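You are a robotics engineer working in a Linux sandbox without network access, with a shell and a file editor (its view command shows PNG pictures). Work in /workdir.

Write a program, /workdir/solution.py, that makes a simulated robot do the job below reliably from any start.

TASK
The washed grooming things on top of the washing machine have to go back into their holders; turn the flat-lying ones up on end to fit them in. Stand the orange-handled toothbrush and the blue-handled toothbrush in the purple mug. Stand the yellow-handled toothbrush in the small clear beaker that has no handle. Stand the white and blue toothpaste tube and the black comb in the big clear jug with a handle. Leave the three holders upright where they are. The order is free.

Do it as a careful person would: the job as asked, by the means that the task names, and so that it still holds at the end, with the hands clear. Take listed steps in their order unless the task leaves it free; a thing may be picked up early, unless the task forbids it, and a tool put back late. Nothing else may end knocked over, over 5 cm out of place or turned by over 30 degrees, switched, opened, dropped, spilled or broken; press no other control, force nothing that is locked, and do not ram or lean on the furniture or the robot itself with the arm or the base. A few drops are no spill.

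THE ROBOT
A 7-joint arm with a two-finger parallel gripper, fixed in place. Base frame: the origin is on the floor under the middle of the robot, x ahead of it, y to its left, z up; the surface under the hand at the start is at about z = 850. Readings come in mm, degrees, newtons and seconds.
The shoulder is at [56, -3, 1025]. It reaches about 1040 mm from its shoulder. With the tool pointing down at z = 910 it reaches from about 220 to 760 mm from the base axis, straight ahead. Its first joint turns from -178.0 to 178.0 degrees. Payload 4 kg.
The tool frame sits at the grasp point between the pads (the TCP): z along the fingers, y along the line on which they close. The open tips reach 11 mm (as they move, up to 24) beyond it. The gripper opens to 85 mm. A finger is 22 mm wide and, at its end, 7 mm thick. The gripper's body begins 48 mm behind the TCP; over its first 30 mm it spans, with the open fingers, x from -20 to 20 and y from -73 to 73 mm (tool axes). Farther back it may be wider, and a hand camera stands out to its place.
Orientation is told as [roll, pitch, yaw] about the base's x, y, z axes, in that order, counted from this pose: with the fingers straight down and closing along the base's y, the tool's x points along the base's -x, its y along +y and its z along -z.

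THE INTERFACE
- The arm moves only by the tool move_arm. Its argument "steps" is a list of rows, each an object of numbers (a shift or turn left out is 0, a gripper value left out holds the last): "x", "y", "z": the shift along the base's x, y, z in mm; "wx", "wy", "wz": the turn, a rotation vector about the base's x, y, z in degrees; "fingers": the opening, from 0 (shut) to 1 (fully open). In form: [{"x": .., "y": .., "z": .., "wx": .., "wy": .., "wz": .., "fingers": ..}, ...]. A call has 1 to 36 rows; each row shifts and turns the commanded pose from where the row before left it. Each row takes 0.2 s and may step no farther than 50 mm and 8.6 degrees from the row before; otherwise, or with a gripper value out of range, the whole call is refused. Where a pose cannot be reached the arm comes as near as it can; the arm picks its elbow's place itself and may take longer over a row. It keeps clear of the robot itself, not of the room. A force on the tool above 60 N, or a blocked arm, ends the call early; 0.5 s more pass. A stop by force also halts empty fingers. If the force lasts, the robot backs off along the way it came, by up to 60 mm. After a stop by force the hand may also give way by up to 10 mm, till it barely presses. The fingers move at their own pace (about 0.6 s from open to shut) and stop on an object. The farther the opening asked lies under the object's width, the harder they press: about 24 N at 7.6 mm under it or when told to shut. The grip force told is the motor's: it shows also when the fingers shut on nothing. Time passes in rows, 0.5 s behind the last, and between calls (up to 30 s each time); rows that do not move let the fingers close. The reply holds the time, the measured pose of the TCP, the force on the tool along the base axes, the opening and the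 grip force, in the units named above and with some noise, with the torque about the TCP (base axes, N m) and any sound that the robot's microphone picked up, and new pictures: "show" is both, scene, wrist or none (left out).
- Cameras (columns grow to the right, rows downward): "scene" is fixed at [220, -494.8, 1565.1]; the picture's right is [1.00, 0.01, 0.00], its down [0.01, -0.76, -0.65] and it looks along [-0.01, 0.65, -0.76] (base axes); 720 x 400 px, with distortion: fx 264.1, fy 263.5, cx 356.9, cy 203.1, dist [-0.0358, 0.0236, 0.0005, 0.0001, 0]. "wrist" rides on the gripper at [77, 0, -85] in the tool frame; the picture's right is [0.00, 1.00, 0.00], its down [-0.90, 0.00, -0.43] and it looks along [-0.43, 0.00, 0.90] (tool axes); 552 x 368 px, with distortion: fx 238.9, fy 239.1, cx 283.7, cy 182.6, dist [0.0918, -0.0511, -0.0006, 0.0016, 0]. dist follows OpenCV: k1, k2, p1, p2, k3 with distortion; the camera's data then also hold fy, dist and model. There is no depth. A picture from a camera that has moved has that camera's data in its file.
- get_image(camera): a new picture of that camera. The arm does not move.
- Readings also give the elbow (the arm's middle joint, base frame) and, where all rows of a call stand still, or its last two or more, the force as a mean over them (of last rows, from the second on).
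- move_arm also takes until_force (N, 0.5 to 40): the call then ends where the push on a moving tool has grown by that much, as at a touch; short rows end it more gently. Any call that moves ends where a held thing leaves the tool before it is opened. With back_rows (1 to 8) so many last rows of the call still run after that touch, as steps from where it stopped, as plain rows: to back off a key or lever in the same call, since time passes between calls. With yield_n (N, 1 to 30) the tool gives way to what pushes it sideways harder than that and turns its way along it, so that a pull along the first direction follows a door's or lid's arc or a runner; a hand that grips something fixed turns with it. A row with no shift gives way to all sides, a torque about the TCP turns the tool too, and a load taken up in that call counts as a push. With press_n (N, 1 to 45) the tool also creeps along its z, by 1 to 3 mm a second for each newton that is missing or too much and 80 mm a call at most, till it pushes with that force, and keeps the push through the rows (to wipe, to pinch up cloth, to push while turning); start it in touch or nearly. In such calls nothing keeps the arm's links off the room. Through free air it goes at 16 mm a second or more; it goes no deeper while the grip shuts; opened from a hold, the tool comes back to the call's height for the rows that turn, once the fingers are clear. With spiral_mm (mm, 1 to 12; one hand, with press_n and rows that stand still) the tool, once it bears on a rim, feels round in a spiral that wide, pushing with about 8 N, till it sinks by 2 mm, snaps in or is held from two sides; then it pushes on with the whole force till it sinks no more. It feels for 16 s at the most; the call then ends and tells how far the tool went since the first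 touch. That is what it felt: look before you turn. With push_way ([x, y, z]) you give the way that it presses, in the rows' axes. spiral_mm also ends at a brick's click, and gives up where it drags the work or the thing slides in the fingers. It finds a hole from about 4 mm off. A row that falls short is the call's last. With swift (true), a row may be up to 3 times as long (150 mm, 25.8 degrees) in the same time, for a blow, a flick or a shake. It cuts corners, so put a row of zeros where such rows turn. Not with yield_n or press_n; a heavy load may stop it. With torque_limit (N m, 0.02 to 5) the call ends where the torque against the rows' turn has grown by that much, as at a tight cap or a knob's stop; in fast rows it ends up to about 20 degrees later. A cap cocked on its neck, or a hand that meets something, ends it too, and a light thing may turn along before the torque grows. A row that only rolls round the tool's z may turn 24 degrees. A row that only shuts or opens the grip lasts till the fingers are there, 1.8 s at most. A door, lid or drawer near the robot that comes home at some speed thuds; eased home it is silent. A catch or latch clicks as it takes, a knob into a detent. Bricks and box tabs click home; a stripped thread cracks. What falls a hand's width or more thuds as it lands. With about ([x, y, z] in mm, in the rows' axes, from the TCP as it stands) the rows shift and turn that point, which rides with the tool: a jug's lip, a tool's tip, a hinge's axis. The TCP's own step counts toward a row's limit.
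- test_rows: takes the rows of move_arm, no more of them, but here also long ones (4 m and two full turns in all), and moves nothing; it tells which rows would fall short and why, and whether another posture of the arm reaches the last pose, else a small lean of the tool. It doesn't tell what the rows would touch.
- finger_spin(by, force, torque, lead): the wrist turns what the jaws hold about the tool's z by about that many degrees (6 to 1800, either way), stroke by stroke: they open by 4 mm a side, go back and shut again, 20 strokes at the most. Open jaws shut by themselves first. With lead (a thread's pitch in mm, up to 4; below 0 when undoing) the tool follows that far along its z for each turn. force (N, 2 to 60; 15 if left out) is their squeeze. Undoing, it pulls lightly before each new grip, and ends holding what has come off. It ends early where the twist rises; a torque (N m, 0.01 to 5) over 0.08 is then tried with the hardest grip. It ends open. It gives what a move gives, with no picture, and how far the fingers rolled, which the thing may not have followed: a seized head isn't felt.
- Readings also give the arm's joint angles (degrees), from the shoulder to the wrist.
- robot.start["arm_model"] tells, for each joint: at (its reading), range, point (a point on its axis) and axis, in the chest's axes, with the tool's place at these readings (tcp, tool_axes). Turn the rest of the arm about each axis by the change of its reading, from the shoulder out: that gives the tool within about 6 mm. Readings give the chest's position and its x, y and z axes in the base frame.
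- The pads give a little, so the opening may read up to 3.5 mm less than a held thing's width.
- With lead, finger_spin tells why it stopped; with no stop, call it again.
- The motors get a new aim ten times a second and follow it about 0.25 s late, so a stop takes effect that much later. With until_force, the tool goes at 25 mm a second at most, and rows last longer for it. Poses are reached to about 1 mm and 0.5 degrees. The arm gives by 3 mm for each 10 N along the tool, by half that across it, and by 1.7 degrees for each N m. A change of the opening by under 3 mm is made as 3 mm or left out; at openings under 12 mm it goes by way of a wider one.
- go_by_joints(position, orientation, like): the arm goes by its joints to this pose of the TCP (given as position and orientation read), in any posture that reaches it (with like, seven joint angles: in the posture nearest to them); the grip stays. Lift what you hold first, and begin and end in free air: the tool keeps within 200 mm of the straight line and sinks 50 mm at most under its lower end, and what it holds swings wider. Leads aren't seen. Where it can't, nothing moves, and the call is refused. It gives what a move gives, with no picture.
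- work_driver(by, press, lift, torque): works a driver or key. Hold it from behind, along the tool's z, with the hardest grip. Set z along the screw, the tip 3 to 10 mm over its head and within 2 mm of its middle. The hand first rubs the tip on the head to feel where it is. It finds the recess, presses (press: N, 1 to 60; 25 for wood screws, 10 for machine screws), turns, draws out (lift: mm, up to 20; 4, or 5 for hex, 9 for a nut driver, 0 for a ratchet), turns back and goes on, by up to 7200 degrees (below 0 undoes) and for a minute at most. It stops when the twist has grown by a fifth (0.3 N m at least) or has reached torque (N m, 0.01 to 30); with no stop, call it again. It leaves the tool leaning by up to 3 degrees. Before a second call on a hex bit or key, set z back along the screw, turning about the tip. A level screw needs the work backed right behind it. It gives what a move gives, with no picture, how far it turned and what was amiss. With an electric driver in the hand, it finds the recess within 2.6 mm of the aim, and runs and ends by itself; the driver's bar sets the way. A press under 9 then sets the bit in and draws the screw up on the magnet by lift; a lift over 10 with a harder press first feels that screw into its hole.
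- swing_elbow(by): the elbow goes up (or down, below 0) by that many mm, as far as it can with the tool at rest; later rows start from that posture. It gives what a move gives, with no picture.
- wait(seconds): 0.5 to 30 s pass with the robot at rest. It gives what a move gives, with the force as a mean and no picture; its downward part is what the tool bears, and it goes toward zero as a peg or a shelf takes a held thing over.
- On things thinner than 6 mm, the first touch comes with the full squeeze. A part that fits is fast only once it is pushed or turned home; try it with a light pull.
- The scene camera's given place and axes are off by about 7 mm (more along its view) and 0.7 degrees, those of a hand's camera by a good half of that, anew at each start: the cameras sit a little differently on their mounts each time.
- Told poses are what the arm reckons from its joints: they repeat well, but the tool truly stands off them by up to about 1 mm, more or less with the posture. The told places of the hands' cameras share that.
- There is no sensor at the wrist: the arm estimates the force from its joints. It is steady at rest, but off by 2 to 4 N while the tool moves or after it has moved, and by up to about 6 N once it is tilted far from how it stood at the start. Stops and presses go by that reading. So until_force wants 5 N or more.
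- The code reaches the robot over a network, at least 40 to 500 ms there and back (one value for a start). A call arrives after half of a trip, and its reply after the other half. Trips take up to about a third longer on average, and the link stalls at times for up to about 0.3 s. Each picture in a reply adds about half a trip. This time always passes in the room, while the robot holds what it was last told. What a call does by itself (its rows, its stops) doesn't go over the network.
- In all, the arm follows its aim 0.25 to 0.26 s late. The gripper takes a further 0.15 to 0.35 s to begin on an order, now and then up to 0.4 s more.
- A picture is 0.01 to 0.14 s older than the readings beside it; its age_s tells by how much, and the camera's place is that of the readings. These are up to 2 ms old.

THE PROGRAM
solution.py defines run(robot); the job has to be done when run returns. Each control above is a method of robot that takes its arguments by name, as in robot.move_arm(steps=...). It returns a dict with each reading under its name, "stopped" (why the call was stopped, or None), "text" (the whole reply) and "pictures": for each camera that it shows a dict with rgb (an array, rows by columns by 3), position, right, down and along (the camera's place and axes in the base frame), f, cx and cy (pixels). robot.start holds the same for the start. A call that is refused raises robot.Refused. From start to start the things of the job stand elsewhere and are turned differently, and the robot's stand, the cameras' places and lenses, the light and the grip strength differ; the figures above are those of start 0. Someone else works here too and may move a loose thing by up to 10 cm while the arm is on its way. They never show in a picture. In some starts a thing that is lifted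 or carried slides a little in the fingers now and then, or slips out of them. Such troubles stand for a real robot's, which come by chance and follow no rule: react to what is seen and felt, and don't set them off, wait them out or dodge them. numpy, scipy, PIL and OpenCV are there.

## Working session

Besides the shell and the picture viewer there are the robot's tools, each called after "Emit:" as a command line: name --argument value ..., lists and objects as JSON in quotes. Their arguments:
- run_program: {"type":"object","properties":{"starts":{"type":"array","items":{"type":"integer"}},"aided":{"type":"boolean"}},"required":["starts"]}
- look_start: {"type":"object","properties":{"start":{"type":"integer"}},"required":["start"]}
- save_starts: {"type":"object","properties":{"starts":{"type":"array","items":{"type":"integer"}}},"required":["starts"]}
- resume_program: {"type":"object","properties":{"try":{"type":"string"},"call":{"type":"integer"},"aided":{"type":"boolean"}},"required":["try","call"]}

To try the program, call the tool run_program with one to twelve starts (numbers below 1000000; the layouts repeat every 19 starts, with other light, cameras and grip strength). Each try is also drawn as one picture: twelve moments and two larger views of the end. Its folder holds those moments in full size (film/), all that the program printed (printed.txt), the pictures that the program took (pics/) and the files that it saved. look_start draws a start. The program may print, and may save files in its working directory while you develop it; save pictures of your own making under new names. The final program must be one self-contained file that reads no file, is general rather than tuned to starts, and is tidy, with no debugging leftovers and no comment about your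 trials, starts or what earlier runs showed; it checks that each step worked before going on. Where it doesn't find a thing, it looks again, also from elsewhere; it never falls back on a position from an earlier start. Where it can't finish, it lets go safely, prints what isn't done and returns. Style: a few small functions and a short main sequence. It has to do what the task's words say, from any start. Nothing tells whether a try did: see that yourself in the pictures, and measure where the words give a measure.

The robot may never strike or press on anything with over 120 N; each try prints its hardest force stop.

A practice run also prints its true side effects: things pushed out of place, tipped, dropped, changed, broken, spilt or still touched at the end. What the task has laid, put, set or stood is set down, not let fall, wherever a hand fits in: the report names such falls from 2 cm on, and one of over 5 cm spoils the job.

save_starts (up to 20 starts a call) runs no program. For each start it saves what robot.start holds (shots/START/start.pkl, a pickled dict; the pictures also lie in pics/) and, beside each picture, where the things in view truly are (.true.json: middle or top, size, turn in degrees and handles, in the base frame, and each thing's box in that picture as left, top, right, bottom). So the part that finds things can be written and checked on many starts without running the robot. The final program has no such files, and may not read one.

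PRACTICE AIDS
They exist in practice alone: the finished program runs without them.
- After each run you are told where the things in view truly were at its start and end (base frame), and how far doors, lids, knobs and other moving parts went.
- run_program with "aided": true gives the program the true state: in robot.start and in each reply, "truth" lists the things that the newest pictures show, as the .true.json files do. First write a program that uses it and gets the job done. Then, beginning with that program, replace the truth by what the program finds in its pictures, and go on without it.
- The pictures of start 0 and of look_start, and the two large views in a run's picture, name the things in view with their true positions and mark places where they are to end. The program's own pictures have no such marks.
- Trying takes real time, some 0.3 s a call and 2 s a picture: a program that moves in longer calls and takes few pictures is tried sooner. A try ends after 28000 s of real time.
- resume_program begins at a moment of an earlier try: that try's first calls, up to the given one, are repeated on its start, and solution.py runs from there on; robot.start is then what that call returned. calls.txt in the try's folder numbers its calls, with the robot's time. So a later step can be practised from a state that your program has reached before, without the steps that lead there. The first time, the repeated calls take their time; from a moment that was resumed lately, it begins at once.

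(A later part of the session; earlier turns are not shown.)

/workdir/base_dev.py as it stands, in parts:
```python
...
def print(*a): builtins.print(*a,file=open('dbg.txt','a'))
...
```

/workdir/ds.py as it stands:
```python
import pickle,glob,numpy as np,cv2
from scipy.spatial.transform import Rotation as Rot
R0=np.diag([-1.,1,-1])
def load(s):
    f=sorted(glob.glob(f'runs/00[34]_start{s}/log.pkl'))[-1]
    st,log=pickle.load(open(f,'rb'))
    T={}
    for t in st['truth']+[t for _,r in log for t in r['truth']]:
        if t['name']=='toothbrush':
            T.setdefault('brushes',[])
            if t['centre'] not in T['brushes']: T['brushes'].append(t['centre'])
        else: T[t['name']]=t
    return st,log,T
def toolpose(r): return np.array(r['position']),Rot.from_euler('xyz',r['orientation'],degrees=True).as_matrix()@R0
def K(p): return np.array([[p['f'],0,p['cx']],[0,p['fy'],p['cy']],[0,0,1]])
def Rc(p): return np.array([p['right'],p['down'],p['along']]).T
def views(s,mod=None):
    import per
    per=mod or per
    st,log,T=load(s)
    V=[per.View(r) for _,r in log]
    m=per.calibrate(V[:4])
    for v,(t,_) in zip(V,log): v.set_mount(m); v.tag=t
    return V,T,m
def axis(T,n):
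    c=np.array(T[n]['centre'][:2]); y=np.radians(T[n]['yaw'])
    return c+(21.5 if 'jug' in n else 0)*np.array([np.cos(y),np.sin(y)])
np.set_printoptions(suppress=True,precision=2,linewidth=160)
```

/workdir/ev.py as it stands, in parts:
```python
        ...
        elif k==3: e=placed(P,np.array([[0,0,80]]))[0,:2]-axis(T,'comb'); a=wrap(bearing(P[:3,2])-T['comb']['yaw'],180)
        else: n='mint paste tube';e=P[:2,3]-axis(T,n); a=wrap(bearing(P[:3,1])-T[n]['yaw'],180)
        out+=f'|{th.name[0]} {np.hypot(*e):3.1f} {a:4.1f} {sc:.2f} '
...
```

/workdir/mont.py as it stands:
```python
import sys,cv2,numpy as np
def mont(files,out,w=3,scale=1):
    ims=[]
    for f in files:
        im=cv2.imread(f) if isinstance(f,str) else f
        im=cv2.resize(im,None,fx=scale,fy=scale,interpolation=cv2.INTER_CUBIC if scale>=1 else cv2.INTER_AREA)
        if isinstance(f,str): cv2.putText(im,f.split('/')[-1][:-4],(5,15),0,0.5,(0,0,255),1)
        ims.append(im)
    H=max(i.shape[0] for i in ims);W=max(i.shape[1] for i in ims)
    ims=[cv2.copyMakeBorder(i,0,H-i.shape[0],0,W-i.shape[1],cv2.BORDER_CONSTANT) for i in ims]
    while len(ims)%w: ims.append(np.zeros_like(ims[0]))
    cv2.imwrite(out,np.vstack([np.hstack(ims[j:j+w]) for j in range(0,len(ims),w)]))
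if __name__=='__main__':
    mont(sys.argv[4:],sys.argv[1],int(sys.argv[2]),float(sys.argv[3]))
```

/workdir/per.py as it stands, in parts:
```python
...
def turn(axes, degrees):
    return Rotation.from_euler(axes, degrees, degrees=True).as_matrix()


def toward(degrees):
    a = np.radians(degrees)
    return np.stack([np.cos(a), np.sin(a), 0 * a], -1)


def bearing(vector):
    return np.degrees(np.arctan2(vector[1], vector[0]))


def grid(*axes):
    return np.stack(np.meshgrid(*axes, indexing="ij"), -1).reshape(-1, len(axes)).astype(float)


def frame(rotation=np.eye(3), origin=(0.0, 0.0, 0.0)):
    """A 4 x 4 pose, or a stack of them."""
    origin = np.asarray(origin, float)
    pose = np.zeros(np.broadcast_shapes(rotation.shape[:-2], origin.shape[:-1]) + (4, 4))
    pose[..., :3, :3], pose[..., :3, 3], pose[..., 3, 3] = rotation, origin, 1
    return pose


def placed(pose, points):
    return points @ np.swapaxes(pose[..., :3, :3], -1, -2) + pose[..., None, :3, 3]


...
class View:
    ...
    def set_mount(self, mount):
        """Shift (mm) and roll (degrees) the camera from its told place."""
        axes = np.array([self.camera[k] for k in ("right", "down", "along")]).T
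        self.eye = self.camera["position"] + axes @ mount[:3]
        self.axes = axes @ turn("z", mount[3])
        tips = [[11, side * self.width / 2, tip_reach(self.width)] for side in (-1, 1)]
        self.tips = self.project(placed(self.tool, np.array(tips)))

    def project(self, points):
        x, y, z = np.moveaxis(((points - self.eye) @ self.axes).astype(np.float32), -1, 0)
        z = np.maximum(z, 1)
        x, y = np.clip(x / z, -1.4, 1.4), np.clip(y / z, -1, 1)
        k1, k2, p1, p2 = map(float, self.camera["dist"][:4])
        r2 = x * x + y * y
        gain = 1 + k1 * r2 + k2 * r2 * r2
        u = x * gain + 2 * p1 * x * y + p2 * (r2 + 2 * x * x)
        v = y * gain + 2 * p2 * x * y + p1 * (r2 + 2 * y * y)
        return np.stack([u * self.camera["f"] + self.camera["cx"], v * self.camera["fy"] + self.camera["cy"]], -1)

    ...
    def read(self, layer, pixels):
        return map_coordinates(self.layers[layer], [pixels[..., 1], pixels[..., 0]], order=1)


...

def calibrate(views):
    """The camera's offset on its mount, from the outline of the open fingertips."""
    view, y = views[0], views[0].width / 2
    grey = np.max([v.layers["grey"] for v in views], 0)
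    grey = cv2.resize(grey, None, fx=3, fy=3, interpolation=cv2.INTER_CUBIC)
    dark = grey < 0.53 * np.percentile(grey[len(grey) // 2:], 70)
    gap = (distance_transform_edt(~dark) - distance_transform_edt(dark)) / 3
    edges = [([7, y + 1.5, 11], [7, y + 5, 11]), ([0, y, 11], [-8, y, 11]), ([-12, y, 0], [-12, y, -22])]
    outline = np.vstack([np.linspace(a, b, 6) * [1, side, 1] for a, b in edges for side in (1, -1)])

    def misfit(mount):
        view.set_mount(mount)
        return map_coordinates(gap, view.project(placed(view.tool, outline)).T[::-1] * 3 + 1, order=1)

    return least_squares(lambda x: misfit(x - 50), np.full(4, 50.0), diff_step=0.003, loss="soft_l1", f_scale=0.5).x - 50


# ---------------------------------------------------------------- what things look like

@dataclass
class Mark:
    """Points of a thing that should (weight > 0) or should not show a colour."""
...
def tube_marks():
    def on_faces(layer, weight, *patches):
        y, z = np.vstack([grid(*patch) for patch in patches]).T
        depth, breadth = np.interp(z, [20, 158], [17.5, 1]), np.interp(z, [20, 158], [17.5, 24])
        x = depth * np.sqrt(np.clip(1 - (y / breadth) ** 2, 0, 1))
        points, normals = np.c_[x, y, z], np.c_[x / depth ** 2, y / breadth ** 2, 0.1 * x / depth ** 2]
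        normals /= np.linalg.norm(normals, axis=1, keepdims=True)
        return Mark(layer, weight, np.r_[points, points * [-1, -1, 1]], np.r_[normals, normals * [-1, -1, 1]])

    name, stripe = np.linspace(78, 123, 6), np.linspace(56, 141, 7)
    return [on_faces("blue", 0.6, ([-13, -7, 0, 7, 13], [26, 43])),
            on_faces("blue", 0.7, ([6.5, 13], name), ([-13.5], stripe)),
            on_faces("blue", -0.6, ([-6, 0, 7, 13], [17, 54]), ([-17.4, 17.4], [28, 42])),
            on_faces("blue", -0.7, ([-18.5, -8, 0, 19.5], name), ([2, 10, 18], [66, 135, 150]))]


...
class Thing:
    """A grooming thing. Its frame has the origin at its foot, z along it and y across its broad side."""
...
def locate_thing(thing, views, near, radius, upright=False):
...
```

View /workdir/v/m1.png

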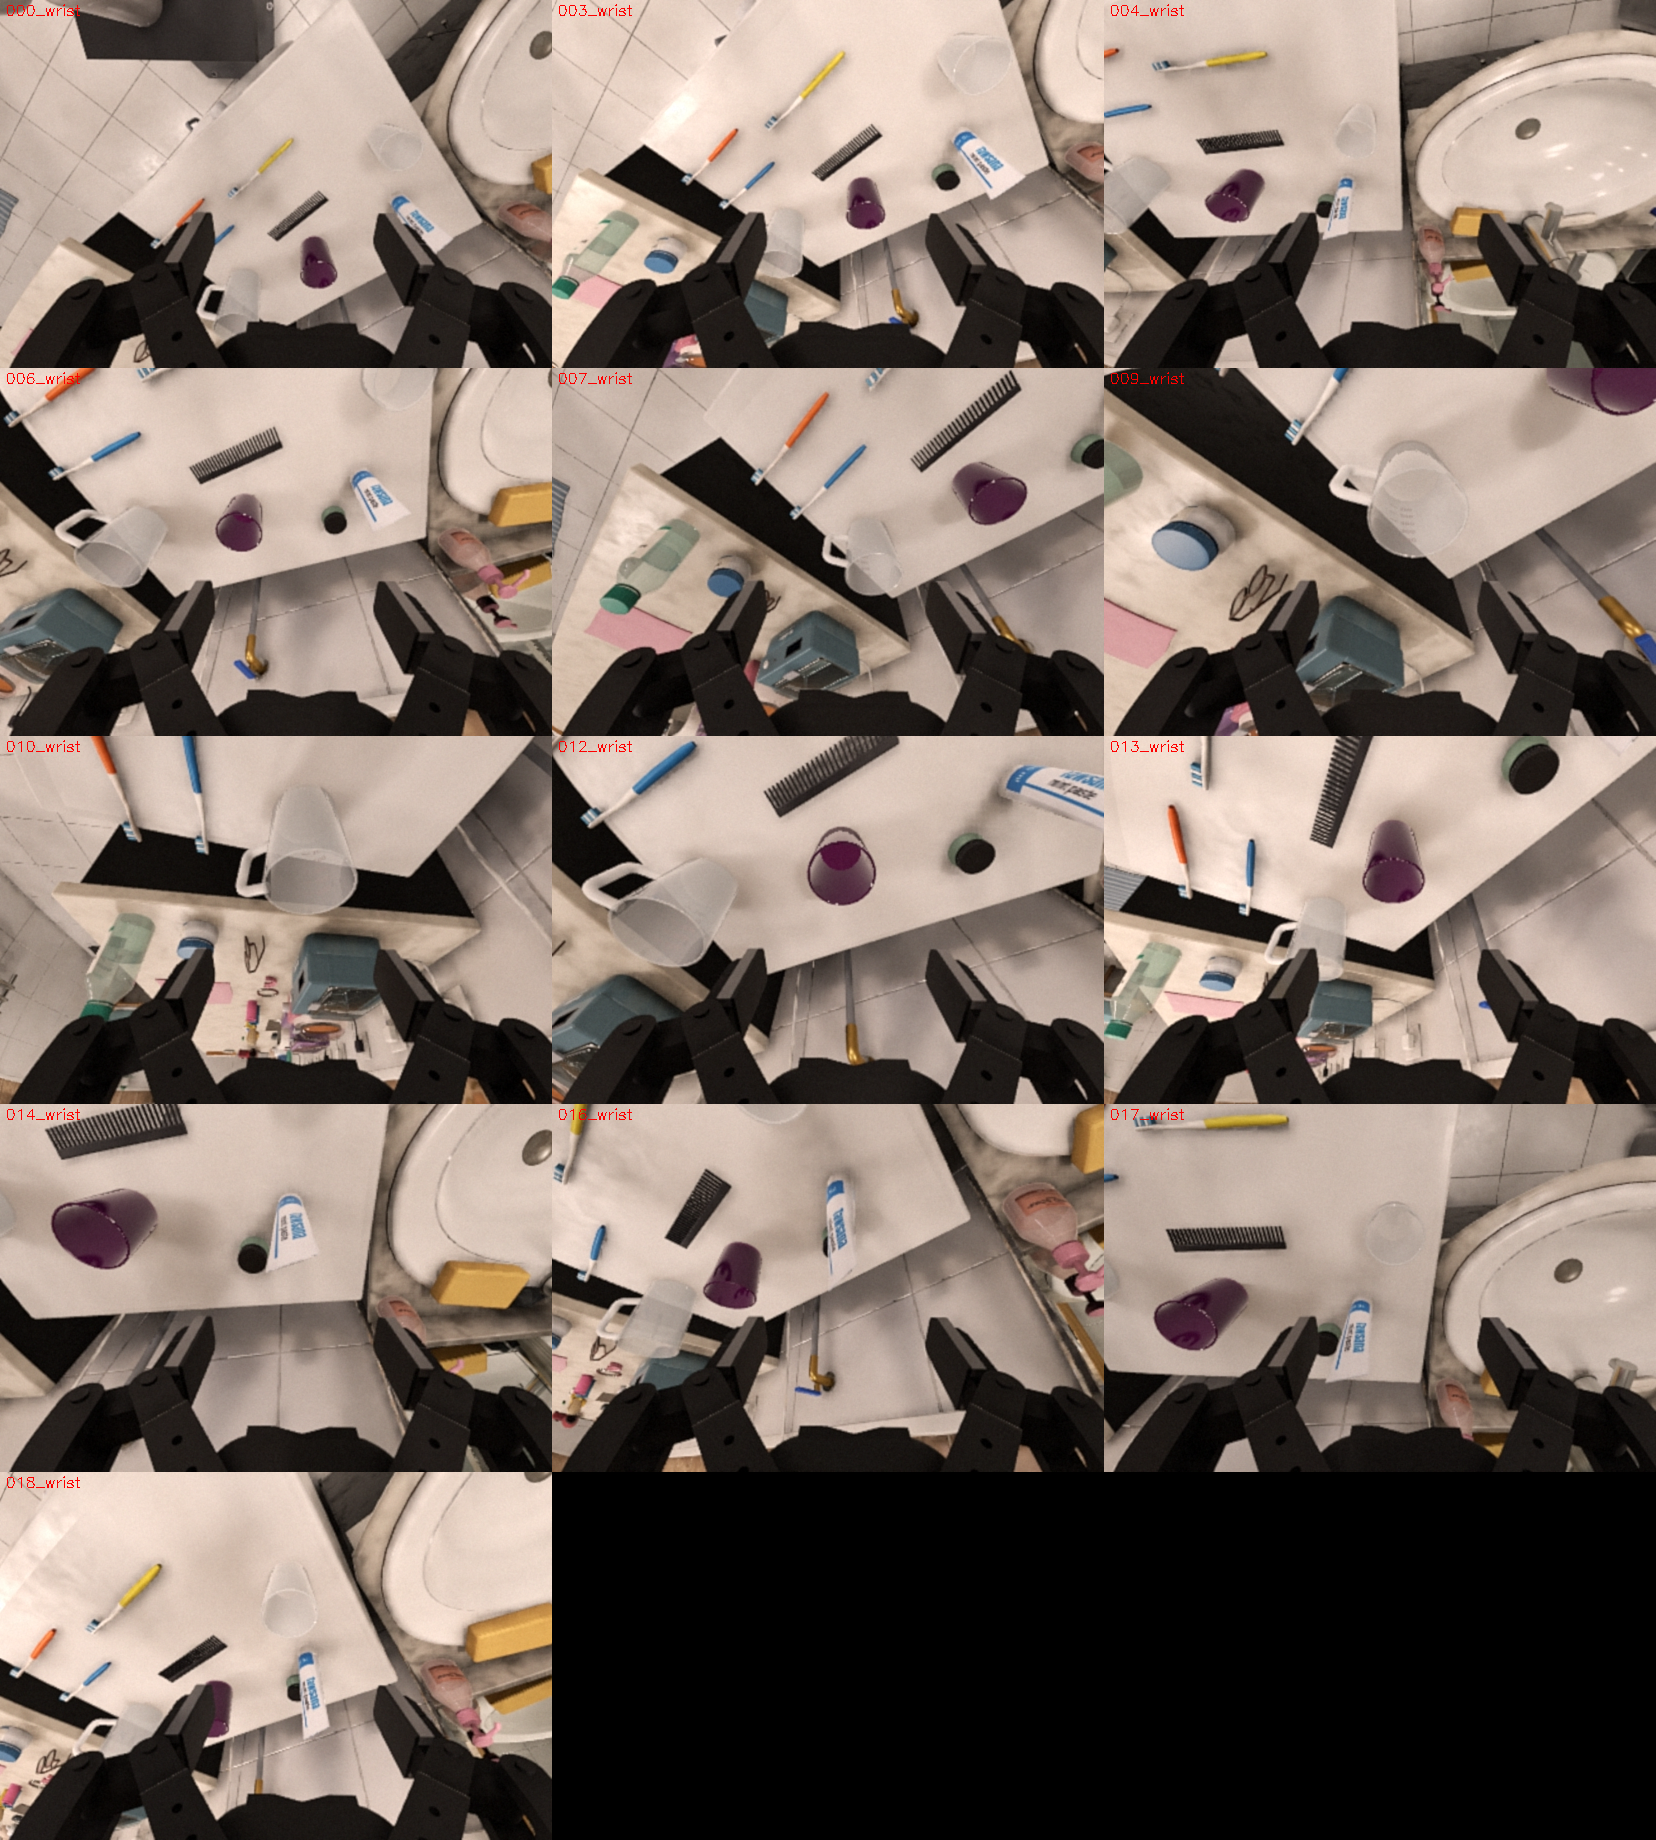

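View /workdir/v/lay.png

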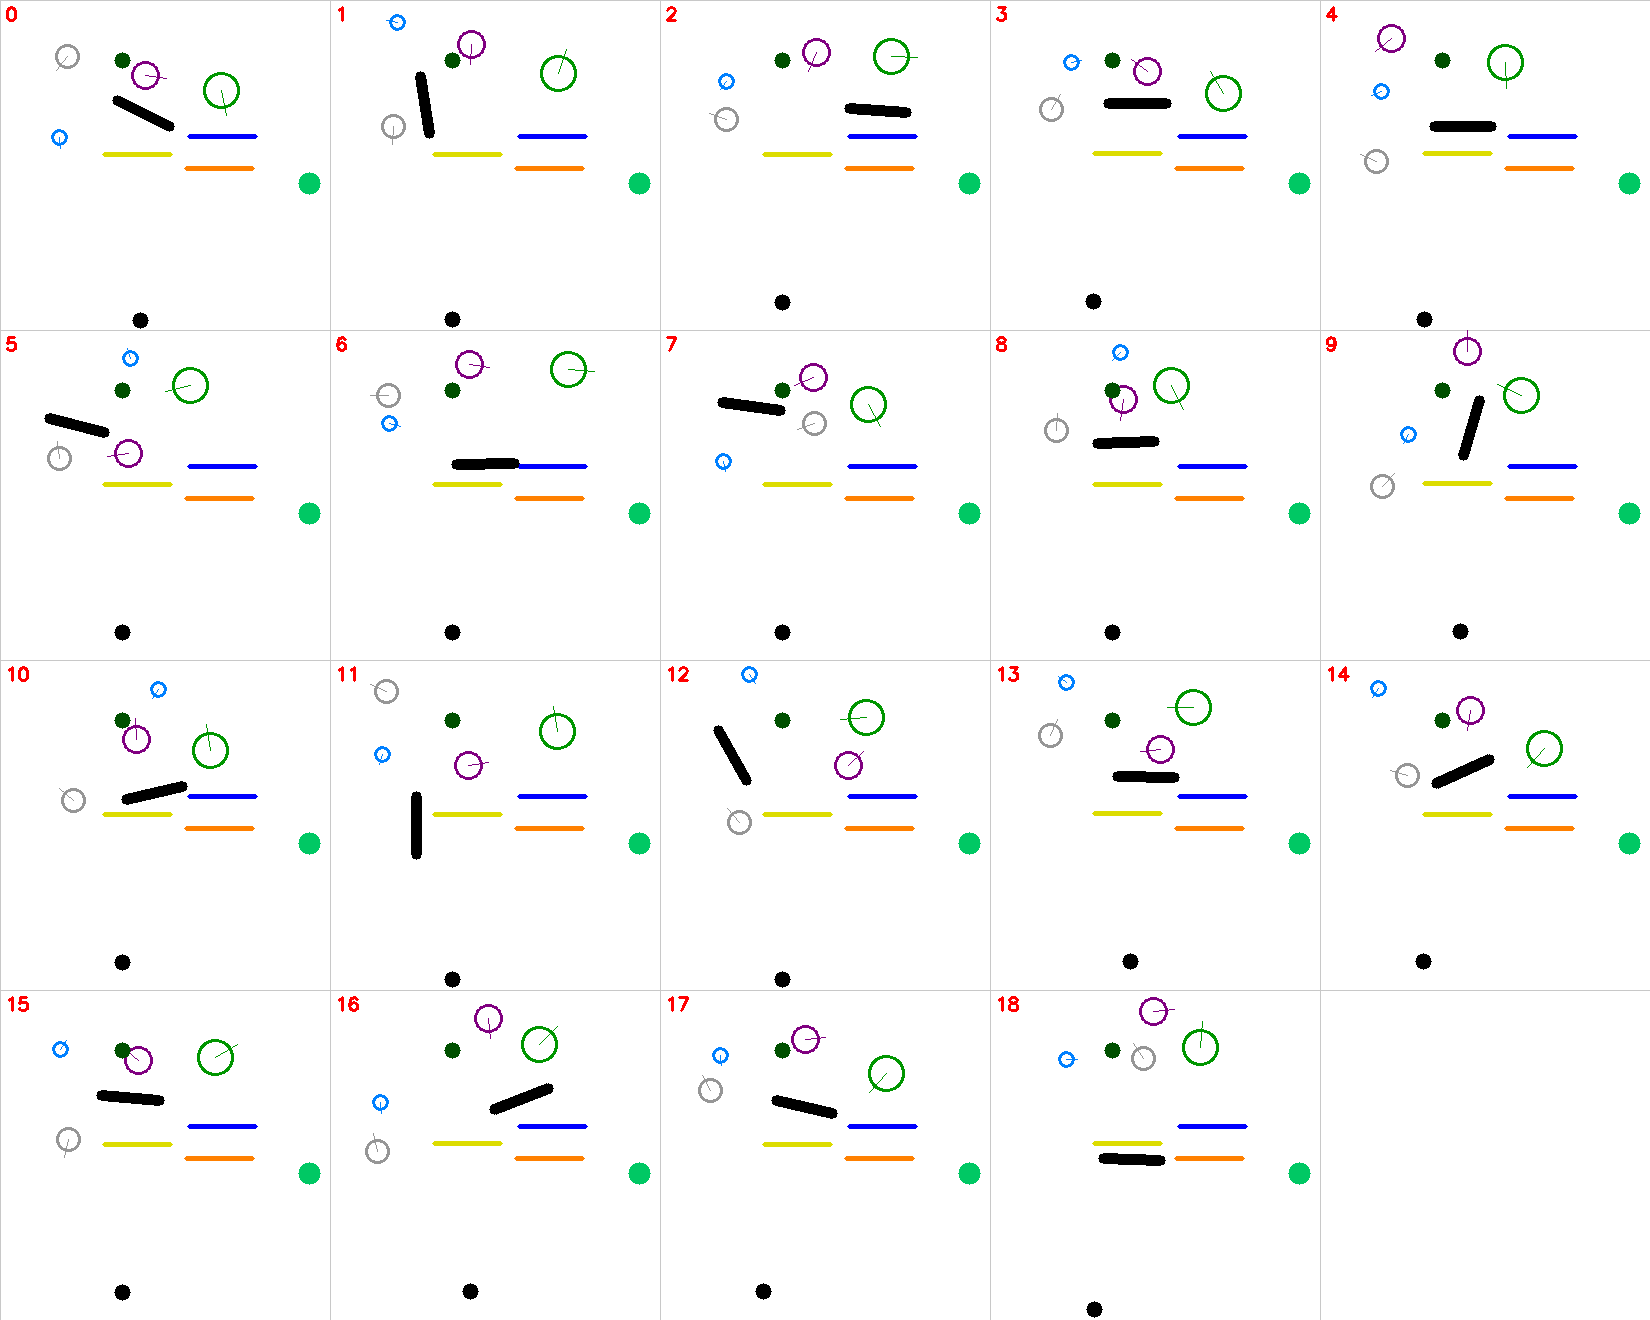

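```bash
cd /workdir && cat he2.py he3.py | head -120; python3 -c "
import pickle,numpy as np
d=pickle.load(open('he.pkl','rb')); 
np.set_printoptions(suppress=True,precision=2,linewidth=160)
print(type(d)); 
for k in d: print(k,d[k]) if isinstance(d,dict) else print(k)
st=pickle.load(open('shots/0/start.pkl','rb')); print(st['arm_model'])
"
```

```text
from ds import *
from scipy.optimize import least_squares
from scipy.ndimage import map_coordinates, distance_transform_edt as edt
np.set_printoptions(suppress=True,precision=2,linewidth=160)
HE=pickle.load(open('he.pkl','rb'))
def prep(log):
    r=log[0][1]; p,R=toolpose(r); P=r['pictures']['wrist']
    g=np.max([q['pictures']['wrist']['rgb'] for _,q in log[:4]],0).mean(2).astype(np.float32)
    g=cv2.resize(g,None,fx=3,fy=3,interpolation=cv2.INTER_CUBIC)
    dark=g<0.55*np.percentile(g[600:],70)
    sd=(edt(~dark)-edt(dark)); sd=(sd-0.5*np.sign(sd))/3
    return p,R,P,sd,r['width']
def model(par,w):
    z1,z2,a,dh=par; h=42.6+dh; seg=np.linspace
    return np.vstack([np.vstack([seg([z1,h+1.5,11],[z1,h+5,11],5),seg([0,h,z2],[-8,h,z2],5),seg([-a,h,0],[-a,h,-22],8)])*[1,s,1] for s in (1,-1)])
def res(x,D,par):
    p,R,P,sd,w=D
    Rr=Rc(P)@Rot.from_rotvec(x[3:],degrees=True).as_matrix(); c=P['position']+Rc(P)@x[:3]
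    uv=cv2.projectPoints((p+model(par,w)@R.T-c)@Rr,np.zeros(3),np.zeros(3),K(P),P['dist'])[0][:,0]
    return map_coordinates(sd,(uv[:,::-1].T+0.5)*3-0.5,order=1)
Ds=[prep(load(s)[1]) for s in range(19)]
def fit(s,par,x0):
    f2=lambda x:res(np.r_[x[:3],0,0,x[3]],Ds[s],par)
    return least_squares(f2,x0,loss='soft_l1',f_scale=0.5)
import sys
par=np.array(list(map(float,sys.argv[1:5])))
D=[]
for s in range(19):
    f2=lambda x:np.r_[res(np.r_[x[:3],0,0,x[3]],Ds[s],par),0]
    o=least_squares(f2,np.zeros(4),loss='soft_l1',f_scale=0.5)
    x=np.r_[o.x[:3],0,0,o.x[3]]
    q=np.array([0,-60,250.])
    f=lambda x:x[:3]+Rot.from_rotvec(x[3:],degrees=True).apply(q)-q
    D.append(f(x)-f(HE[s]))
    if len(sys.argv)>5: print(s,x,round(abs(o.fun).mean(),2),HE[s],D[-1])
print(np.mean(D,0),np.std(D,0))

from ds import *
from mont import mont
HE=pickle.load(open('he.pkl','rb'))
ims=[]
for s in (1,3):
    st,log,T=load(s); x=HE[s]
    r=log[0][1]; p,R=toolpose(r); P=r['pictures']['wrist']
    m=np.max([r['pictures']['wrist']['rgb'] for _,r in log],0)
    m=cv2.resize(((m[:,:,::-1]/255.)**.6*255).astype(np.uint8),None,fx=5,fy=5,interpolation=cv2.INTER_CUBIC)
    Rr=Rc(P)@Rot.from_rotvec(x[3:],degrees=True).as_matrix(); c=P['position']+Rc(P)@x[:3]
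    for sg in (1,-1):
        h=42.6
        pts=np.array([[11,h+7,-26.5],[11,h+7,11],[11,h,11],[-11,h,11],[-11,h,-26.5],[11,h,-26.5],[11,h,11]])*[1,sg,1]
        uv=cv2.projectPoints((p+pts@R.T-c)@Rr,np.zeros(3),np.zeros(3),K(P),P['dist'])[0][:,0]
        cv2.polylines(m,[((uv+.5)*5).astype(np.int32)],False,(0,0,255))
    ims.append(m[1050:1840,600:2250])
mont(ims,'v/m.png',1,0.8)
<class 'dict'>
0 [ 2.36 -0.25 -1.49 -0.02  0.53  0.22]
1 [-2.51 -0.02 -1.91 -0.03  0.1   0.2 ]
2 [ 3.99  1.8  -4.44 -0.02  0.26 -0.01]
3 [-1.67  7.91 -9.76  0.14 -0.47 -0.3 ]
4 [-2.2   2.66  2.54 -0.31  0.26  0.77]
5 [ 6.28  3.24  5.85  0.07 -0.37 -0.43]
6 [-1.54  0.33  3.04  0.23  0.52 -0.2 ]
7 [ 2.78 -0.75  3.06  0.13  0.1   0.36]
8 [ 0.44  0.61 -4.9  -0.19  0.1  -0.39]
9 [-0.02 -0.95 -2.11 -0.27  0.08  0.14]
10 [ 2.46 -0.71  4.13 -0.3   0.1   0.08]
11 [ 3.05  3.95 -2.3   0.27 -0.09  0.26]
12 [ 0.5  -1.76  5.13 -0.08 -0.09 -0.1 ]
13 [ 1.63  4.4  -0.4  -0.01 -0.05 -0.09]
14 [ 4.26 -3.28  4.87 -0.22 -0.02  0.28]
15 [-1.81  2.03 -4.6  -0.14  0.06 -0.15]
16 [-2.72 -1.9   0.52 -0.35 -0.21 -0.42]
17 [-0.7  -5.62  2.77 -0.01 -0.16 -0.17]
18 [ 2.9  -2.44  3.04 -0.38  0.14  0.18]
{'at': [-49.77, 14.76, -89.18, 82.05, 14.95, 97.45, 142.54], 'range': [[-175.0, 175.0], [-126.0, 126.0], [-175.0, 175.0], [2.0, 145.0], [-175.0, 175.0], [-117.0, 117.0], [-175.0, 175.0]], 'point': [[60.0, 0.0, -128.4], [55.9, -3.5, 0.0], [85.6, -48.5, 203.4], [116.4, -84.7, 408.5], [276.6, 45.6, 437.2], [359.9, 109.6, 451.0], [360.0, 109.6, 283.6]], 'axis': [[0.0, 0.0, 1.0], [0.7634, 0.6459, 0.0], [-0.1645, 0.1945, -0.967], [-0.6135, 0.7474, 0.2547], [-0.7877, -0.6022, -0.1301], [-0.6073, 0.7945, -0.0011], [-0.0009, 0.0006, 1.0]], 'slides': [False, False, False, False, False, False, False], 'tcp': [360.1, 109.5, 141.5], 'tool_axes':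 [[-1.0, 0.0013, -0.0009], [0.0013, 1.0, -0.0006], [0.0009, -0.0006, -1.0]]}
```

```bash
cd /workdir && python3 - <<'E'
import re
s=open('per.py').read()
s=s.replace("x, y, z = np.moveaxis(((points - self.eye) @ self.axes).astype(np.float32), -1, 0)","x, y, z = np.moveaxis((points - self.eye) @ self.axes, -1, 0)")
a=s.index("def calibrate(views):"); b=s.index("# ---------------------------------------------------------------- what things look like")
s=s[:a]+'''def calibrate(views):
    """The camera's offset on its mount, from the outline of the open fingertips."""
    view, y = views[0], views[0].width / 2
    grey = np.max([v.camera["rgb"] for v in views], 0).mean(2)
    grey = cv2.resize(grey, None, fx=3, fy=3, interpolation=cv2.INTER_CUBIC)
    dark = grey < 0.55 * np.percentile(grey[len(grey) // 2:], 70)
    gap = (distance_transform_edt(~dark) - distance_transform_edt(dark) + dark - 0.5) / 3
    edges = [([7, y + 1.5, 11], [7, y + 5, 11]), ([0, y, 11], [-8, y, 11]), ([-12, y, 0], [-12, y, -22])]
    outline = np.vstack([np.linspace(a, b, 6) * [1, side, 1] for a, b in edges for side in (1, -1)])

    def misfit(mount):
        view.set_mount(mount)
        return map_coordinates(gap, view.project(placed(view.tool, outline)).T[::-1] * 3 + 1, order=1)

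    limit = np.array([18, 18, 18, 2])
    fits = [least_squares(misfit, seed, bounds=(-limit, limit), loss="soft_l1", f_scale=0.5)
            for seed in grid([-4, 4], [-4, 4], [-4, 4], [0])]
    return min(fits, key=lambda fit: fit.cost).x


'''+s[b:]
open('per.py','w').write(s)
E
cat > cal.py <<'E'
from ds import *
HE=pickle.load(open('he.pkl','rb')); D=[]
for s in range(19):
    V,T,m=views(s); x=np.r_[m[:3],0,0,m[3]]
    q=np.array([0,-60,250.]); f=lambda x:x[:3]+Rot.from_rotvec(x[3:],degrees=True).apply(q)-q
    D.append(f(x)-f(HE[s])); print(s,m,D[-1])
print(np.mean(D,0),np.std(D,0))
E
python3 cal.py
```

```text
0 [ 4.2  -1.34 -0.26  0.36] [-0.33 -1.16  1.22]
1 [-3.08 -1.81 -0.84  0.27] [-0.94 -1.92  1.04]
2 [ 1.81  2.55 -3.75  0.12] [-3.15  0.65  0.66]
3 [-6.32  5.24 -8.42 -0.11] [-2.4  -2.08  1.49]
4 [-3.02  4.34  4.64  0.88] [-1.81  0.32  1.78]
5 [ 3.41  0.93  4.72 -0.43] [-1.26 -2.01 -1.05]
6 [-0.81  0.16  4.55  0.02] [-1.28  0.83  1.76]
7 [ 2.52 -0.35  6.75  0.42] [-0.65  0.98  3.83]
8 [-0.35  4.48 -5.72 -0.16] [-0.98  3.04 -1.02]
9 [ 0.6  -0.04 -2.6   0.48] [ 0.62 -0.28 -0.77]
10 [1.07 2.19 7.52 0.11] [-1.81  1.58  3.08]
11 [3.62 3.76 1.06 0.23] [0.93 1.02 3.65]
12 [ 0.4  -3.79  6.17  0.08] [ 0.47 -2.37  0.96]
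13 [-1.96  3.35  1.11  0.19] [-3.11 -1.08  1.5 ]
14 [ 1.45 -1.14  4.82  0.29] [-2.72  1.16 -0.28]
15 [-3.8   1.93 -1.59 -0.28] [-2.4  -0.72  2.86]
16 [-5.39  1.71  0.36 -0.2 ] [-1.51  2.08 -0.52]
17 [-2.87 -4.85 -2.81 -0.03] [-1.31  0.71 -5.59]
18 [3.09 1.35 3.72 0.27] [-0.35  2.14  0.29]
[-1.26  0.15  0.78] [1.17 1.56 2.09]
```

```bash
cd /workdir && (OMP_NUM_THREADS=1 python3 ev.py 0 10 > a.txt & OMP_NUM_THREADS=1 python3 ev.py 10 19 > b.txt; wait); cat a.txt b.txt
```

```text
 0 |m 5.5 1.24 (2.7 1.12)(2.7 1.11)|b 6.9 0.43 (0.8 0.35)(4.3 0.44)|j 4.3 0.61 (2.9 0.46)(2.1 0.61) t11
   |o 3.9  0.0 0.82 |b 4.4  0.0 0.86 |y 2.3  0.2 0.76 |c 4.8 -0.3 0.55 |t 14.7 -17.9 0.24 (21.8 -43 0.03)(2.6 10 0.26) t6
 1 |m 4.5 1.11 (2.0 0.99)(2.3 1.01)|b 1.9 0.38 (1.9 0.43)(1.3 0.54)|j 2.6 0.58 (0.7 0.52)(1.8 0.61) t11
   |o 0.8  0.0 0.97 |b 0.7  0.3 0.94 |y 0.7  0.2 0.85 |c 0.3 -0.1 0.71 |t 4.4 -15.4 0.49 (1.0 37 0.41)(0.4 -6 0.46) t5
 2 |m 3.2 1.22 (1.9 1.14)(0.5 1.14)|b 503.9 0.33 (3.0 0.42)(0.6 0.49)|j 3.5 0.64 (2.1 0.54)(2.3 0.63) t11
   |o 1.9 -0.4 0.97 |b 1.3  0.0 0.98 |y 1.0  0.0 0.84 |c 2.8 -0.2 0.75 |t 14.0 -27.2 0.37 (1.7 70 0.15)(0.2 1 0.21) t6
 3 |m 3.3 1.24 (1.3 1.12)(2.7 1.04)|b 1.8 0.46 (1.2 0.44)(1.6 0.52)|j 2.0 0.54 (0.1 0.58)(0.3 0.61) t11
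   |o 3.8  0.0 0.89 |b 3.1  0.4 0.91 |y 3.3  0.6 0.78 |c 3.4 -0.0 0.66 |t 1.8  4.3 0.37 (13.4 -39 0.26)(14.6 -13 0.36) t5
 4 |m 4.4 1.14 (0.5 1.10)(2.1 1.14)|b 229.6 0.29 (4.3 0.32)(2.3 0.34)|j 5.3 0.50 (3.6 0.40)(4.3 0.37) t11
   |o 2.4  0.0 0.84 |b 1.9  0.0 0.86 |y 1.4  0.6 0.76 |c 1.4 -0.5 0.65 |t 18.2  3.9 0.34 (10.7 -47 0.24)(38.5 10 0.20) t5
 5 |m 3.1 1.20 (1.3 0.76)(1.2 1.09)|b 4.7 0.35 (3.6 0.41)(2.2 0.42)|j 2.8 0.45 (1.8 0.42)(2.1 0.51) t10
   |o 2.1  0.0 0.93 |b 1.6  0.8 0.95 |y 1.2  0.8 0.78 |c 1.7 -0.1 0.64 |t 2.0 -0.7 0.37 (3.9 5 0.32)(0.5 -1 0.45) t4
 6 |m 8.0 1.14 (3.9 1.08)(2.6 1.03)|b 533.1 0.39 (1.6 0.50)(3.3 0.58)|j 4.9 0.55 (3.0 0.65)(3.1 0.55) t8
   |o 2.9  0.0 0.83 |b 3.8 -0.4 0.86 |y 3.6  0.0 0.74 |c 4.6 -0.7 0.65 |t 6.9 10.1 0.35 (15.1 -25 0.18)(4.7 -35 0.29) t4
 7 |m 2.1 1.20 (0.6 1.10)(1.5 1.06)|b 0.3 0.40 (1.4 0.45)(2.4 0.51)|j 1.4 0.46 (0.6 0.52)(1.4 0.54) t9
   |o 1.2  0.4 0.90 |b 0.7  0.0 0.95 |y 1.5  0.3 0.85 |c 2.8  0.6 0.66 |t 392.9 61.7 0.28 (21.4 -25 0.05)(3.8 1 0.30) t5
 8 |m 2.7 1.25 (0.3 1.17)(1.5 1.11)|b 0.9 0.38 (1.6 0.44)(2.2 0.45)|j 526.1 0.49 (0.9 0.44)(3.1 0.48) t10
   |o 1.3  0.0 0.84 |b 1.4  0.0 0.91 |y 0.4  0.0 0.76 |c 0.4  0.2 0.60 |t 3.1 -3.3 0.35 (4.9 -11 0.20)(1.3 -2 0.30) t6
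 9 |m 3.7 1.13 (0.6 0.97)(3.8 1.04)|b 408.8 0.32 (3.8 0.34)(2.3 0.41)|j 4.4 0.44 (1.0 0.41)(1.5 0.43) t10
   |o 2.9  0.3 0.97 |b 2.5  0.0 0.97 |y 2.7  0.2 0.82 |c 2.0 -0.2 0.72 |t 16.5 -9.1 0.32 (3.5 57 0.10)(1.1 -2 0.20) t5
10 |m 1.3 1.32 (1.5 1.20)(0.2 1.11)|b 0.4 0.33 (4.8 0.30)(2.5 0.31)|j 607.5 0.43 (3.7 0.29)(1.9 0.42) t11
   |o 1.1 -0.4 0.85 |b 0.8  0.0 0.95 |y 0.8  0.7 0.77 |c 0.9 -0.2 0.71 |t 12.3 -27.6 0.35 (7.2 -16 0.16)(1.7 14 0.35) t5
11 |m 1.9 1.33 (1.9 1.17)(0.7 1.09)|b 0.7 0.52 (0.8 0.54)(1.6 0.48)|j 481.2 0.41 (2.7 0.47)(4.1 0.49) t11
   |o 2.1  0.0 0.90 |b 1.7  0.4 0.87 |y 2.3  0.6 0.78 |c 1.0 -0.7 0.54 |t 13.5 -27.7 0.36 (23.7 -1 0.12)(1.8 2 0.30) t5
12 |m 2.8 1.32 (2.4 1.18)(0.4 1.15)|b 1.6 0.36 (2.2 0.35)(1.5 0.40)|j 2.1 0.47 (0.7 0.52)(0.3 0.53) t10
   |o 0.9  0.2 0.93 |b 1.2  0.4 0.92 |y 0.6  0.2 0.84 |c 0.2 -0.7 0.73 |t 4.5 -1.1 0.42 (6.0 -3 0.41)(1.4 6 0.52) t5
13 |m 1.9 1.26 (1.6 1.10)(1.5 1.07)|b 2.9 0.47 (1.3 0.47)(2.4 0.55)|j 1.6 0.50 (2.2 0.47)(2.0 0.55) t11
   |o 1.7  0.3 0.94 |b 0.9  0.0 0.94 |y 2.1  0.6 0.85 |c 1.7 -0.3 0.67 |t 3.3  0.0 0.45 (2.6 29 0.42)(2.0 -1 0.50) t4
14 |m 3.3 1.22 (1.5 1.14)(1.7 1.15)|b 5.6 0.32 (4.6 0.31)(2.8 0.35)|j 2.6 0.53 (2.3 0.43)(1.6 0.50) t11
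   |o 0.6  0.0 0.83 |b 1.0  0.0 0.86 |y 1.2  0.8 0.73 |c 1.0 -0.4 0.65 |t 14.3 -22.8 0.39 (30.2 13 0.19)(20.1 -16 0.17) t6
15 |m 1.0 1.27 (0.5 1.18)(1.1 1.13)|b 1.3 0.35 (4.9 0.34)(2.3 0.31)|j 1.2 0.45 (1.0 0.43)(2.0 0.52) t9
   |o 0.7 -0.4 0.87 |b 0.5  0.4 0.91 |y 0.2  0.4 0.79 |c 0.7 -0.3 0.61 |t 1.4  0.1 0.41 (13.1 -43 0.23)(5.5 -65 0.19) t4
16 |m 3.6 1.17 (3.3 1.00)(3.6 1.03)|b 5.1 0.35 (84.8 0.32)(3.4 0.40)|j 2.7 0.50 (0.9 0.49)(0.9 0.59) t7
   |o 3.4  0.0 0.93 |b 2.3  0.2 1.00 |y 3.0  0.7 0.84 |c 2.0 -0.6 0.73 |t 436.5 67.7 0.30 (10.8 -29 0.04)(2.1 5 0.34) t5
17 |m 5.2 1.24 (2.2 1.13)(3.9 1.11)|b 1.3 0.54 (1.7 0.50)(1.9 0.54)|j 3.1 0.48 (2.0 0.55)(1.9 0.51) t9
   |o 3.1 -1.6 0.77 |b 2.6 -0.8 0.75 |y 0.8  0.0 0.76 |c 1.5  0.1 0.63 |t 440.8 78.5 0.30 (12.1 -34 0.09)(3.9 10 0.38) t3
18 |m 7.8 1.08 (1.7 1.03)(5.1 1.06)|b 4.2 0.41 (1.7 0.45)(4.8 0.47)|j 5.4 0.39 (1.4 0.55)(3.2 0.62) t8
   |o 1.2 -0.3 0.85 |b 1.8  0.0 0.90 |y 1.6  0.0 0.81 |c 0.8  0.2 0.73 |t 1.7  0.2 0.46 (13.2 -39 0.27)(13.8 -13 0.39) t4
```

```bash
cd /workdir && cat > tv.py <<'E'
from ds import *
from per import *
from mont import mont
import sys
ims=[]
for s in map(int,sys.argv[1:]):
    V,T,m=views(s); n='mint paste tube'
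    P=frame(turn('z',T[n]['yaw']-90),[*axis(T,n),850])
    for v in V:
        if v.tag!=n: continue
        c=v.project(placed(P,np.array([[0,0,90.]])))[0]
        k=4;M=np.array([[k,0,200-k*c[0]],[0,k,260-k*c[1]]])
        im=cv2.warpAffine(v.camera['rgb'][:,:,::-1],M,(400,520),flags=cv2.INTER_CUBIC)
        for mk in tube_marks():
            pts=placed(P,mk.points); ok=((v.eye-pts)*(mk.normals@P[:3,:3].T)).sum(1)>0
            for u in v.project(pts[ok]): cv2.circle(im,tuple(int(a) for a in M@[*u,1]),2,(0,0,255) if mk.weight>0 else (0,160,0),-1)
        for u in v.project(placed(P,np.array([[0,24,158.],[0,-24,158]]))): cv2.circle(im,tuple(int(a) for a in M@[*u,1]),2,(255,0,255),-1)
        cv2.putText(im,str(s),(5,20),0,.7,(0,0,255),2)
        ims.append(im)
mont(ims,'v/m.png',4,1)
E
python3 tv.py 0 3 4 14 15 18
```

```text
(no output)
```

View /workdir/v/m.png

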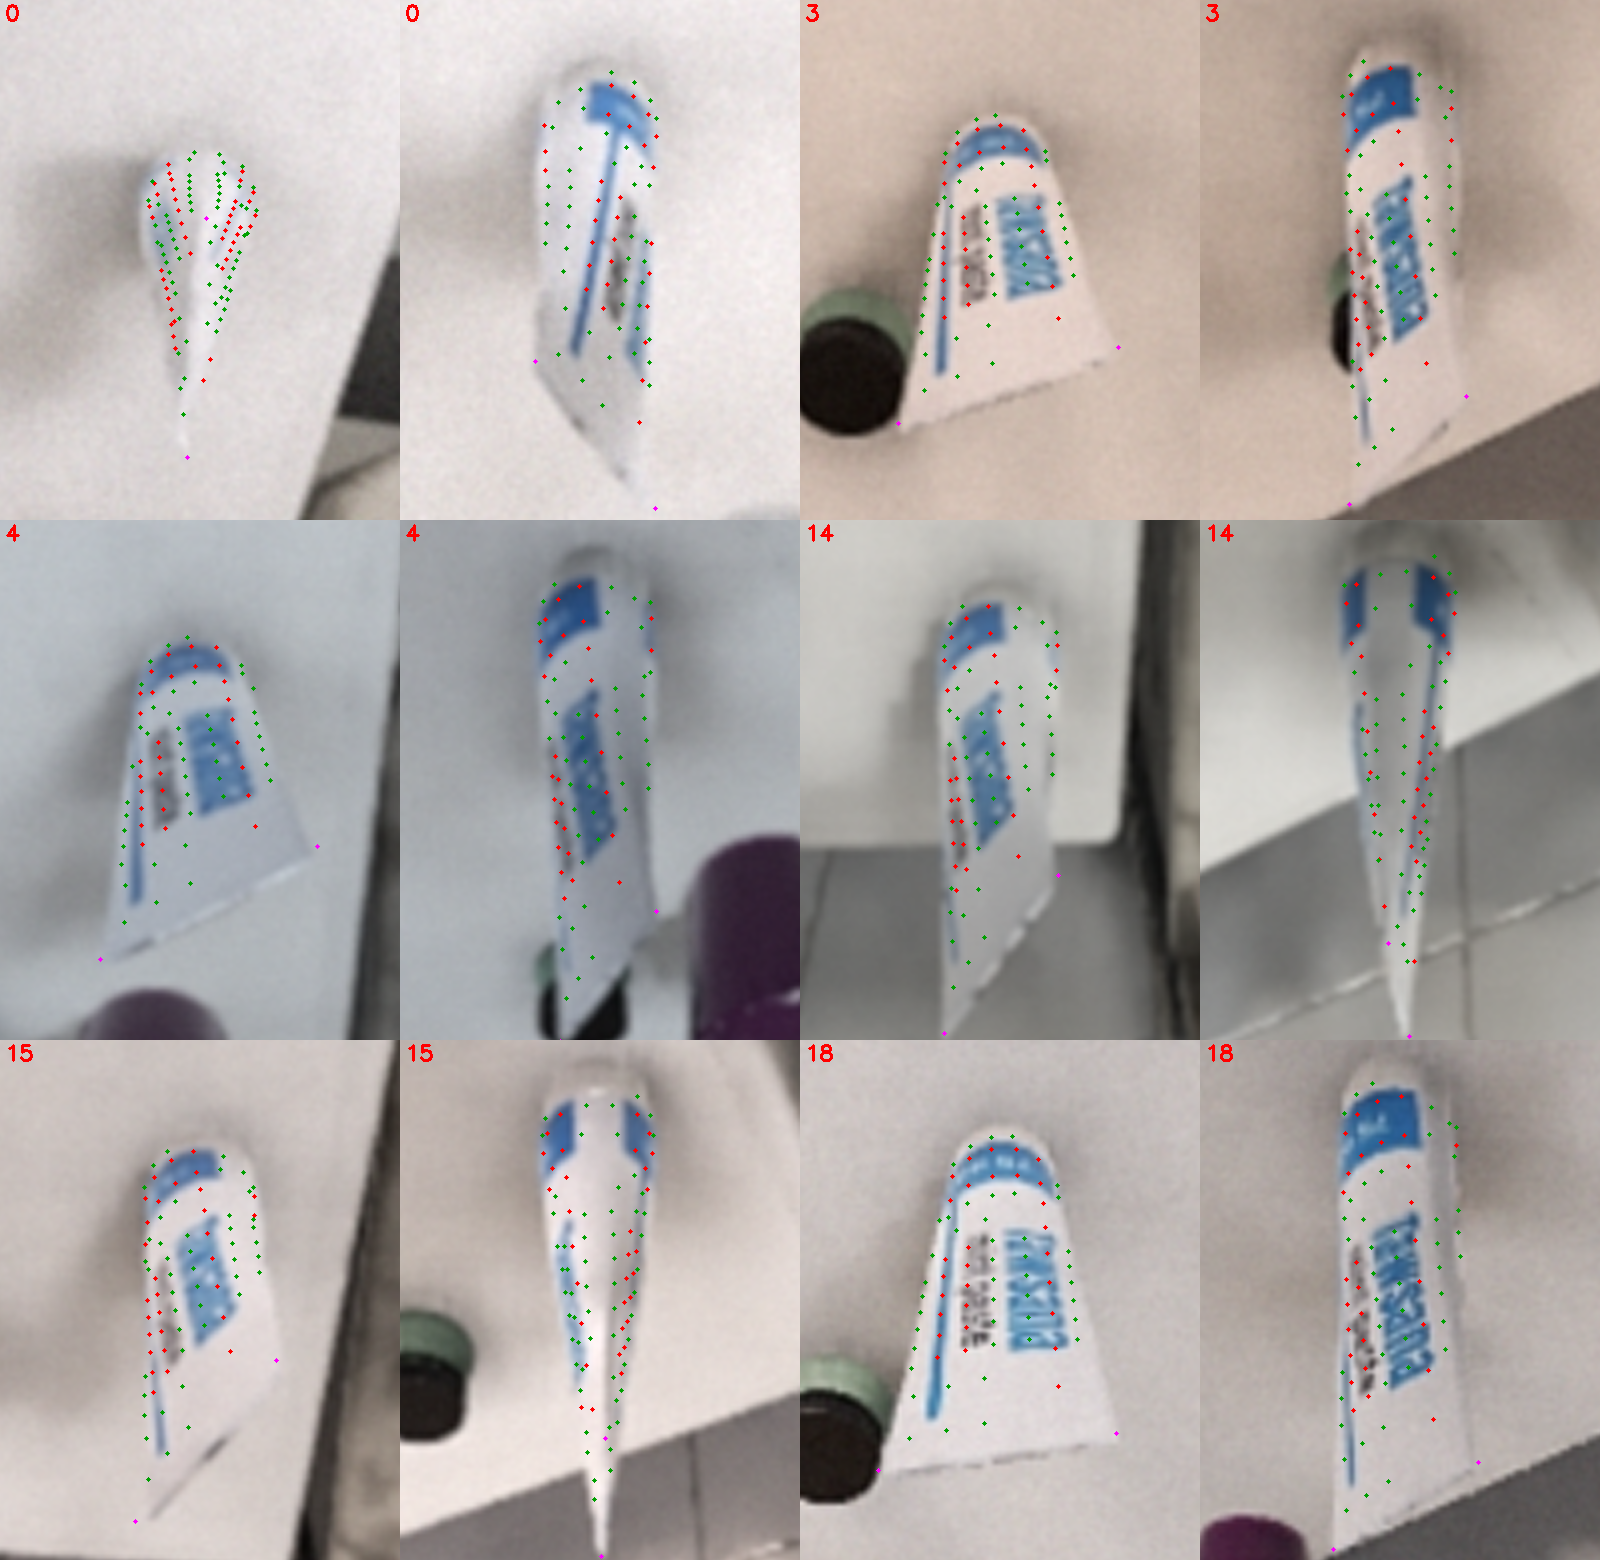

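```bash
cd /workdir && python3 - <<'E'
s=open('per.py').read()
s=s.replace('''            on_faces("blue", 0.7, ([6.5, 13], name), ([-13.5], stripe)),
            on_faces("blue", -0.6, ([-6, 0, 7, 13], [17, 54]), ([-17.4, 17.4], [28, 42])),
            on_faces("blue", -0.7, ([-18.5, -8, 0, 19.5], name), ([2, 10, 18], [66, 135, 150]))]''','''            on_faces("blue", 0.7, ([-6.5, -13], name), ([13.5], stripe)),
            on_faces("blue", -0.6, ([-13, -7, 0, 6], [17, 54]), ([-17.4, 17.4], [28, 42])),
            on_faces("blue", -0.7, ([-19.5, 0, 8, 18.5], name), ([-18, -10, -2], [66, 135, 150]))]''')
open('per.py','w').write(s)
E
cat > evt.py <<'E'
from ds import *
from per import *
import sys
wrap=lambda a,p=360:(a+p/2)%p-p/2
th=Thing('tube','jug',tube_marks(),158,48,35);n='mint paste tube'
for s in range(int(sys.argv[1]),int(sys.argv[2])):
    V,T,m=views(s); near=toward(8 if s==0 else 42)*620; out=f'{s:2d} '
    C=[v for v in V if v.tag==n]
    for vs,c,r in ((V[:4],near,430),(C[:1],axis(T,n)+[7,-9],110),(C[1:],axis(T,n)+[7,-9],110),(C,axis(T,n)+[7,-9],110)):
        P,sc=locate_thing(th,vs,c,r,True); out+=f"({np.hypot(*(P[:2,3]-axis(T,n))):4.1f} {wrap(bearing(P[:3,1])-T[n]['yaw'],180):3.0f} {sc:.2f})"
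    print(out,flush=True)
E
(OMP_NUM_THREADS=1 python3 evt.py 0 10 > a.txt & OMP_NUM_THREADS=1 python3 evt.py 10 19 > b.txt; wait); cat a.txt b.txt; python3 tv.py 0 3 4 14 15 18
```

```text
 0 ( 4.0   1 0.38)(14.3 -40 0.03)( 1.1  -3 0.30)( 1.0  -2 0.25)
 1 ( 2.2  -8 0.74)( 0.4   6 0.70)( 0.5  -3 0.74)( 0.4  -1 0.82)
 2 ( 1.2   3 0.71)( 1.3   0 0.29)( 0.8  -1 0.28)( 1.0   0 0.35)
 3 ( 1.7  -1 0.65)( 0.8  -0 0.45)( 1.6   2 0.59)( 1.3   2 0.58)
 4 ( 2.9  -9 0.67)( 1.6   1 0.39)( 9.0 -39 0.30)( 1.0   1 0.51)
 5 ( 1.9  -3 0.46)( 0.6  -1 0.41)( 0.6  -7 0.71)( 0.4  -2 0.65)
 6 ( 4.6  -2 0.53)( 4.8 -28 0.25)( 5.0 -38 0.50)( 6.3 -53 0.39)
 7 (365.6  58 0.29)( 3.8   0 0.06)( 2.0 -19 0.36)( 1.6   0 0.41)
 8 ( 3.3  -4 0.55)( 5.0 -17 0.36)( 1.4  -3 0.27)( 2.2  -3 0.42)
 9 ( 0.9  -2 0.61)( 1.6  -2 0.17)( 0.8  -1 0.19)( 0.9  -3 0.23)
10 ( 2.3  -3 0.57)( 3.7 -12 0.28)( 1.8  -2 0.41)( 1.8  -3 0.41)
11 ( 1.8  -1 0.68)( 2.1  -8 0.23)( 1.8  -1 0.29)( 1.4  -4 0.32)
12 ( 2.2  -4 0.46)( 1.0  -2 0.59)( 2.6 -21 0.77)( 1.0  -6 0.77)
13 ( 1.6  -2 0.54)( 2.6  -5 0.63)( 2.3  -7 0.78)( 2.2  -7 0.79)
14 ( 1.3   2 0.60)( 1.3   4 0.41)( 0.3   4 0.25)( 0.8   4 0.41)
15 ( 1.2  -1 0.70)( 1.0   1 0.39)( 0.5   5 0.27)( 0.4   1 0.42)
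16 (423.9  68 0.28)( 2.9  -9 0.05)( 2.3  -3 0.40)( 2.3  -3 0.33)
17 ( 3.0  -3 0.39)( 7.6  29 0.11)( 0.8  -3 0.48)( 0.9  -2 0.41)
18 ( 1.6  -2 0.71)( 0.5  -2 0.54)( 1.5  12 0.58)( 1.1  12 0.61)
```

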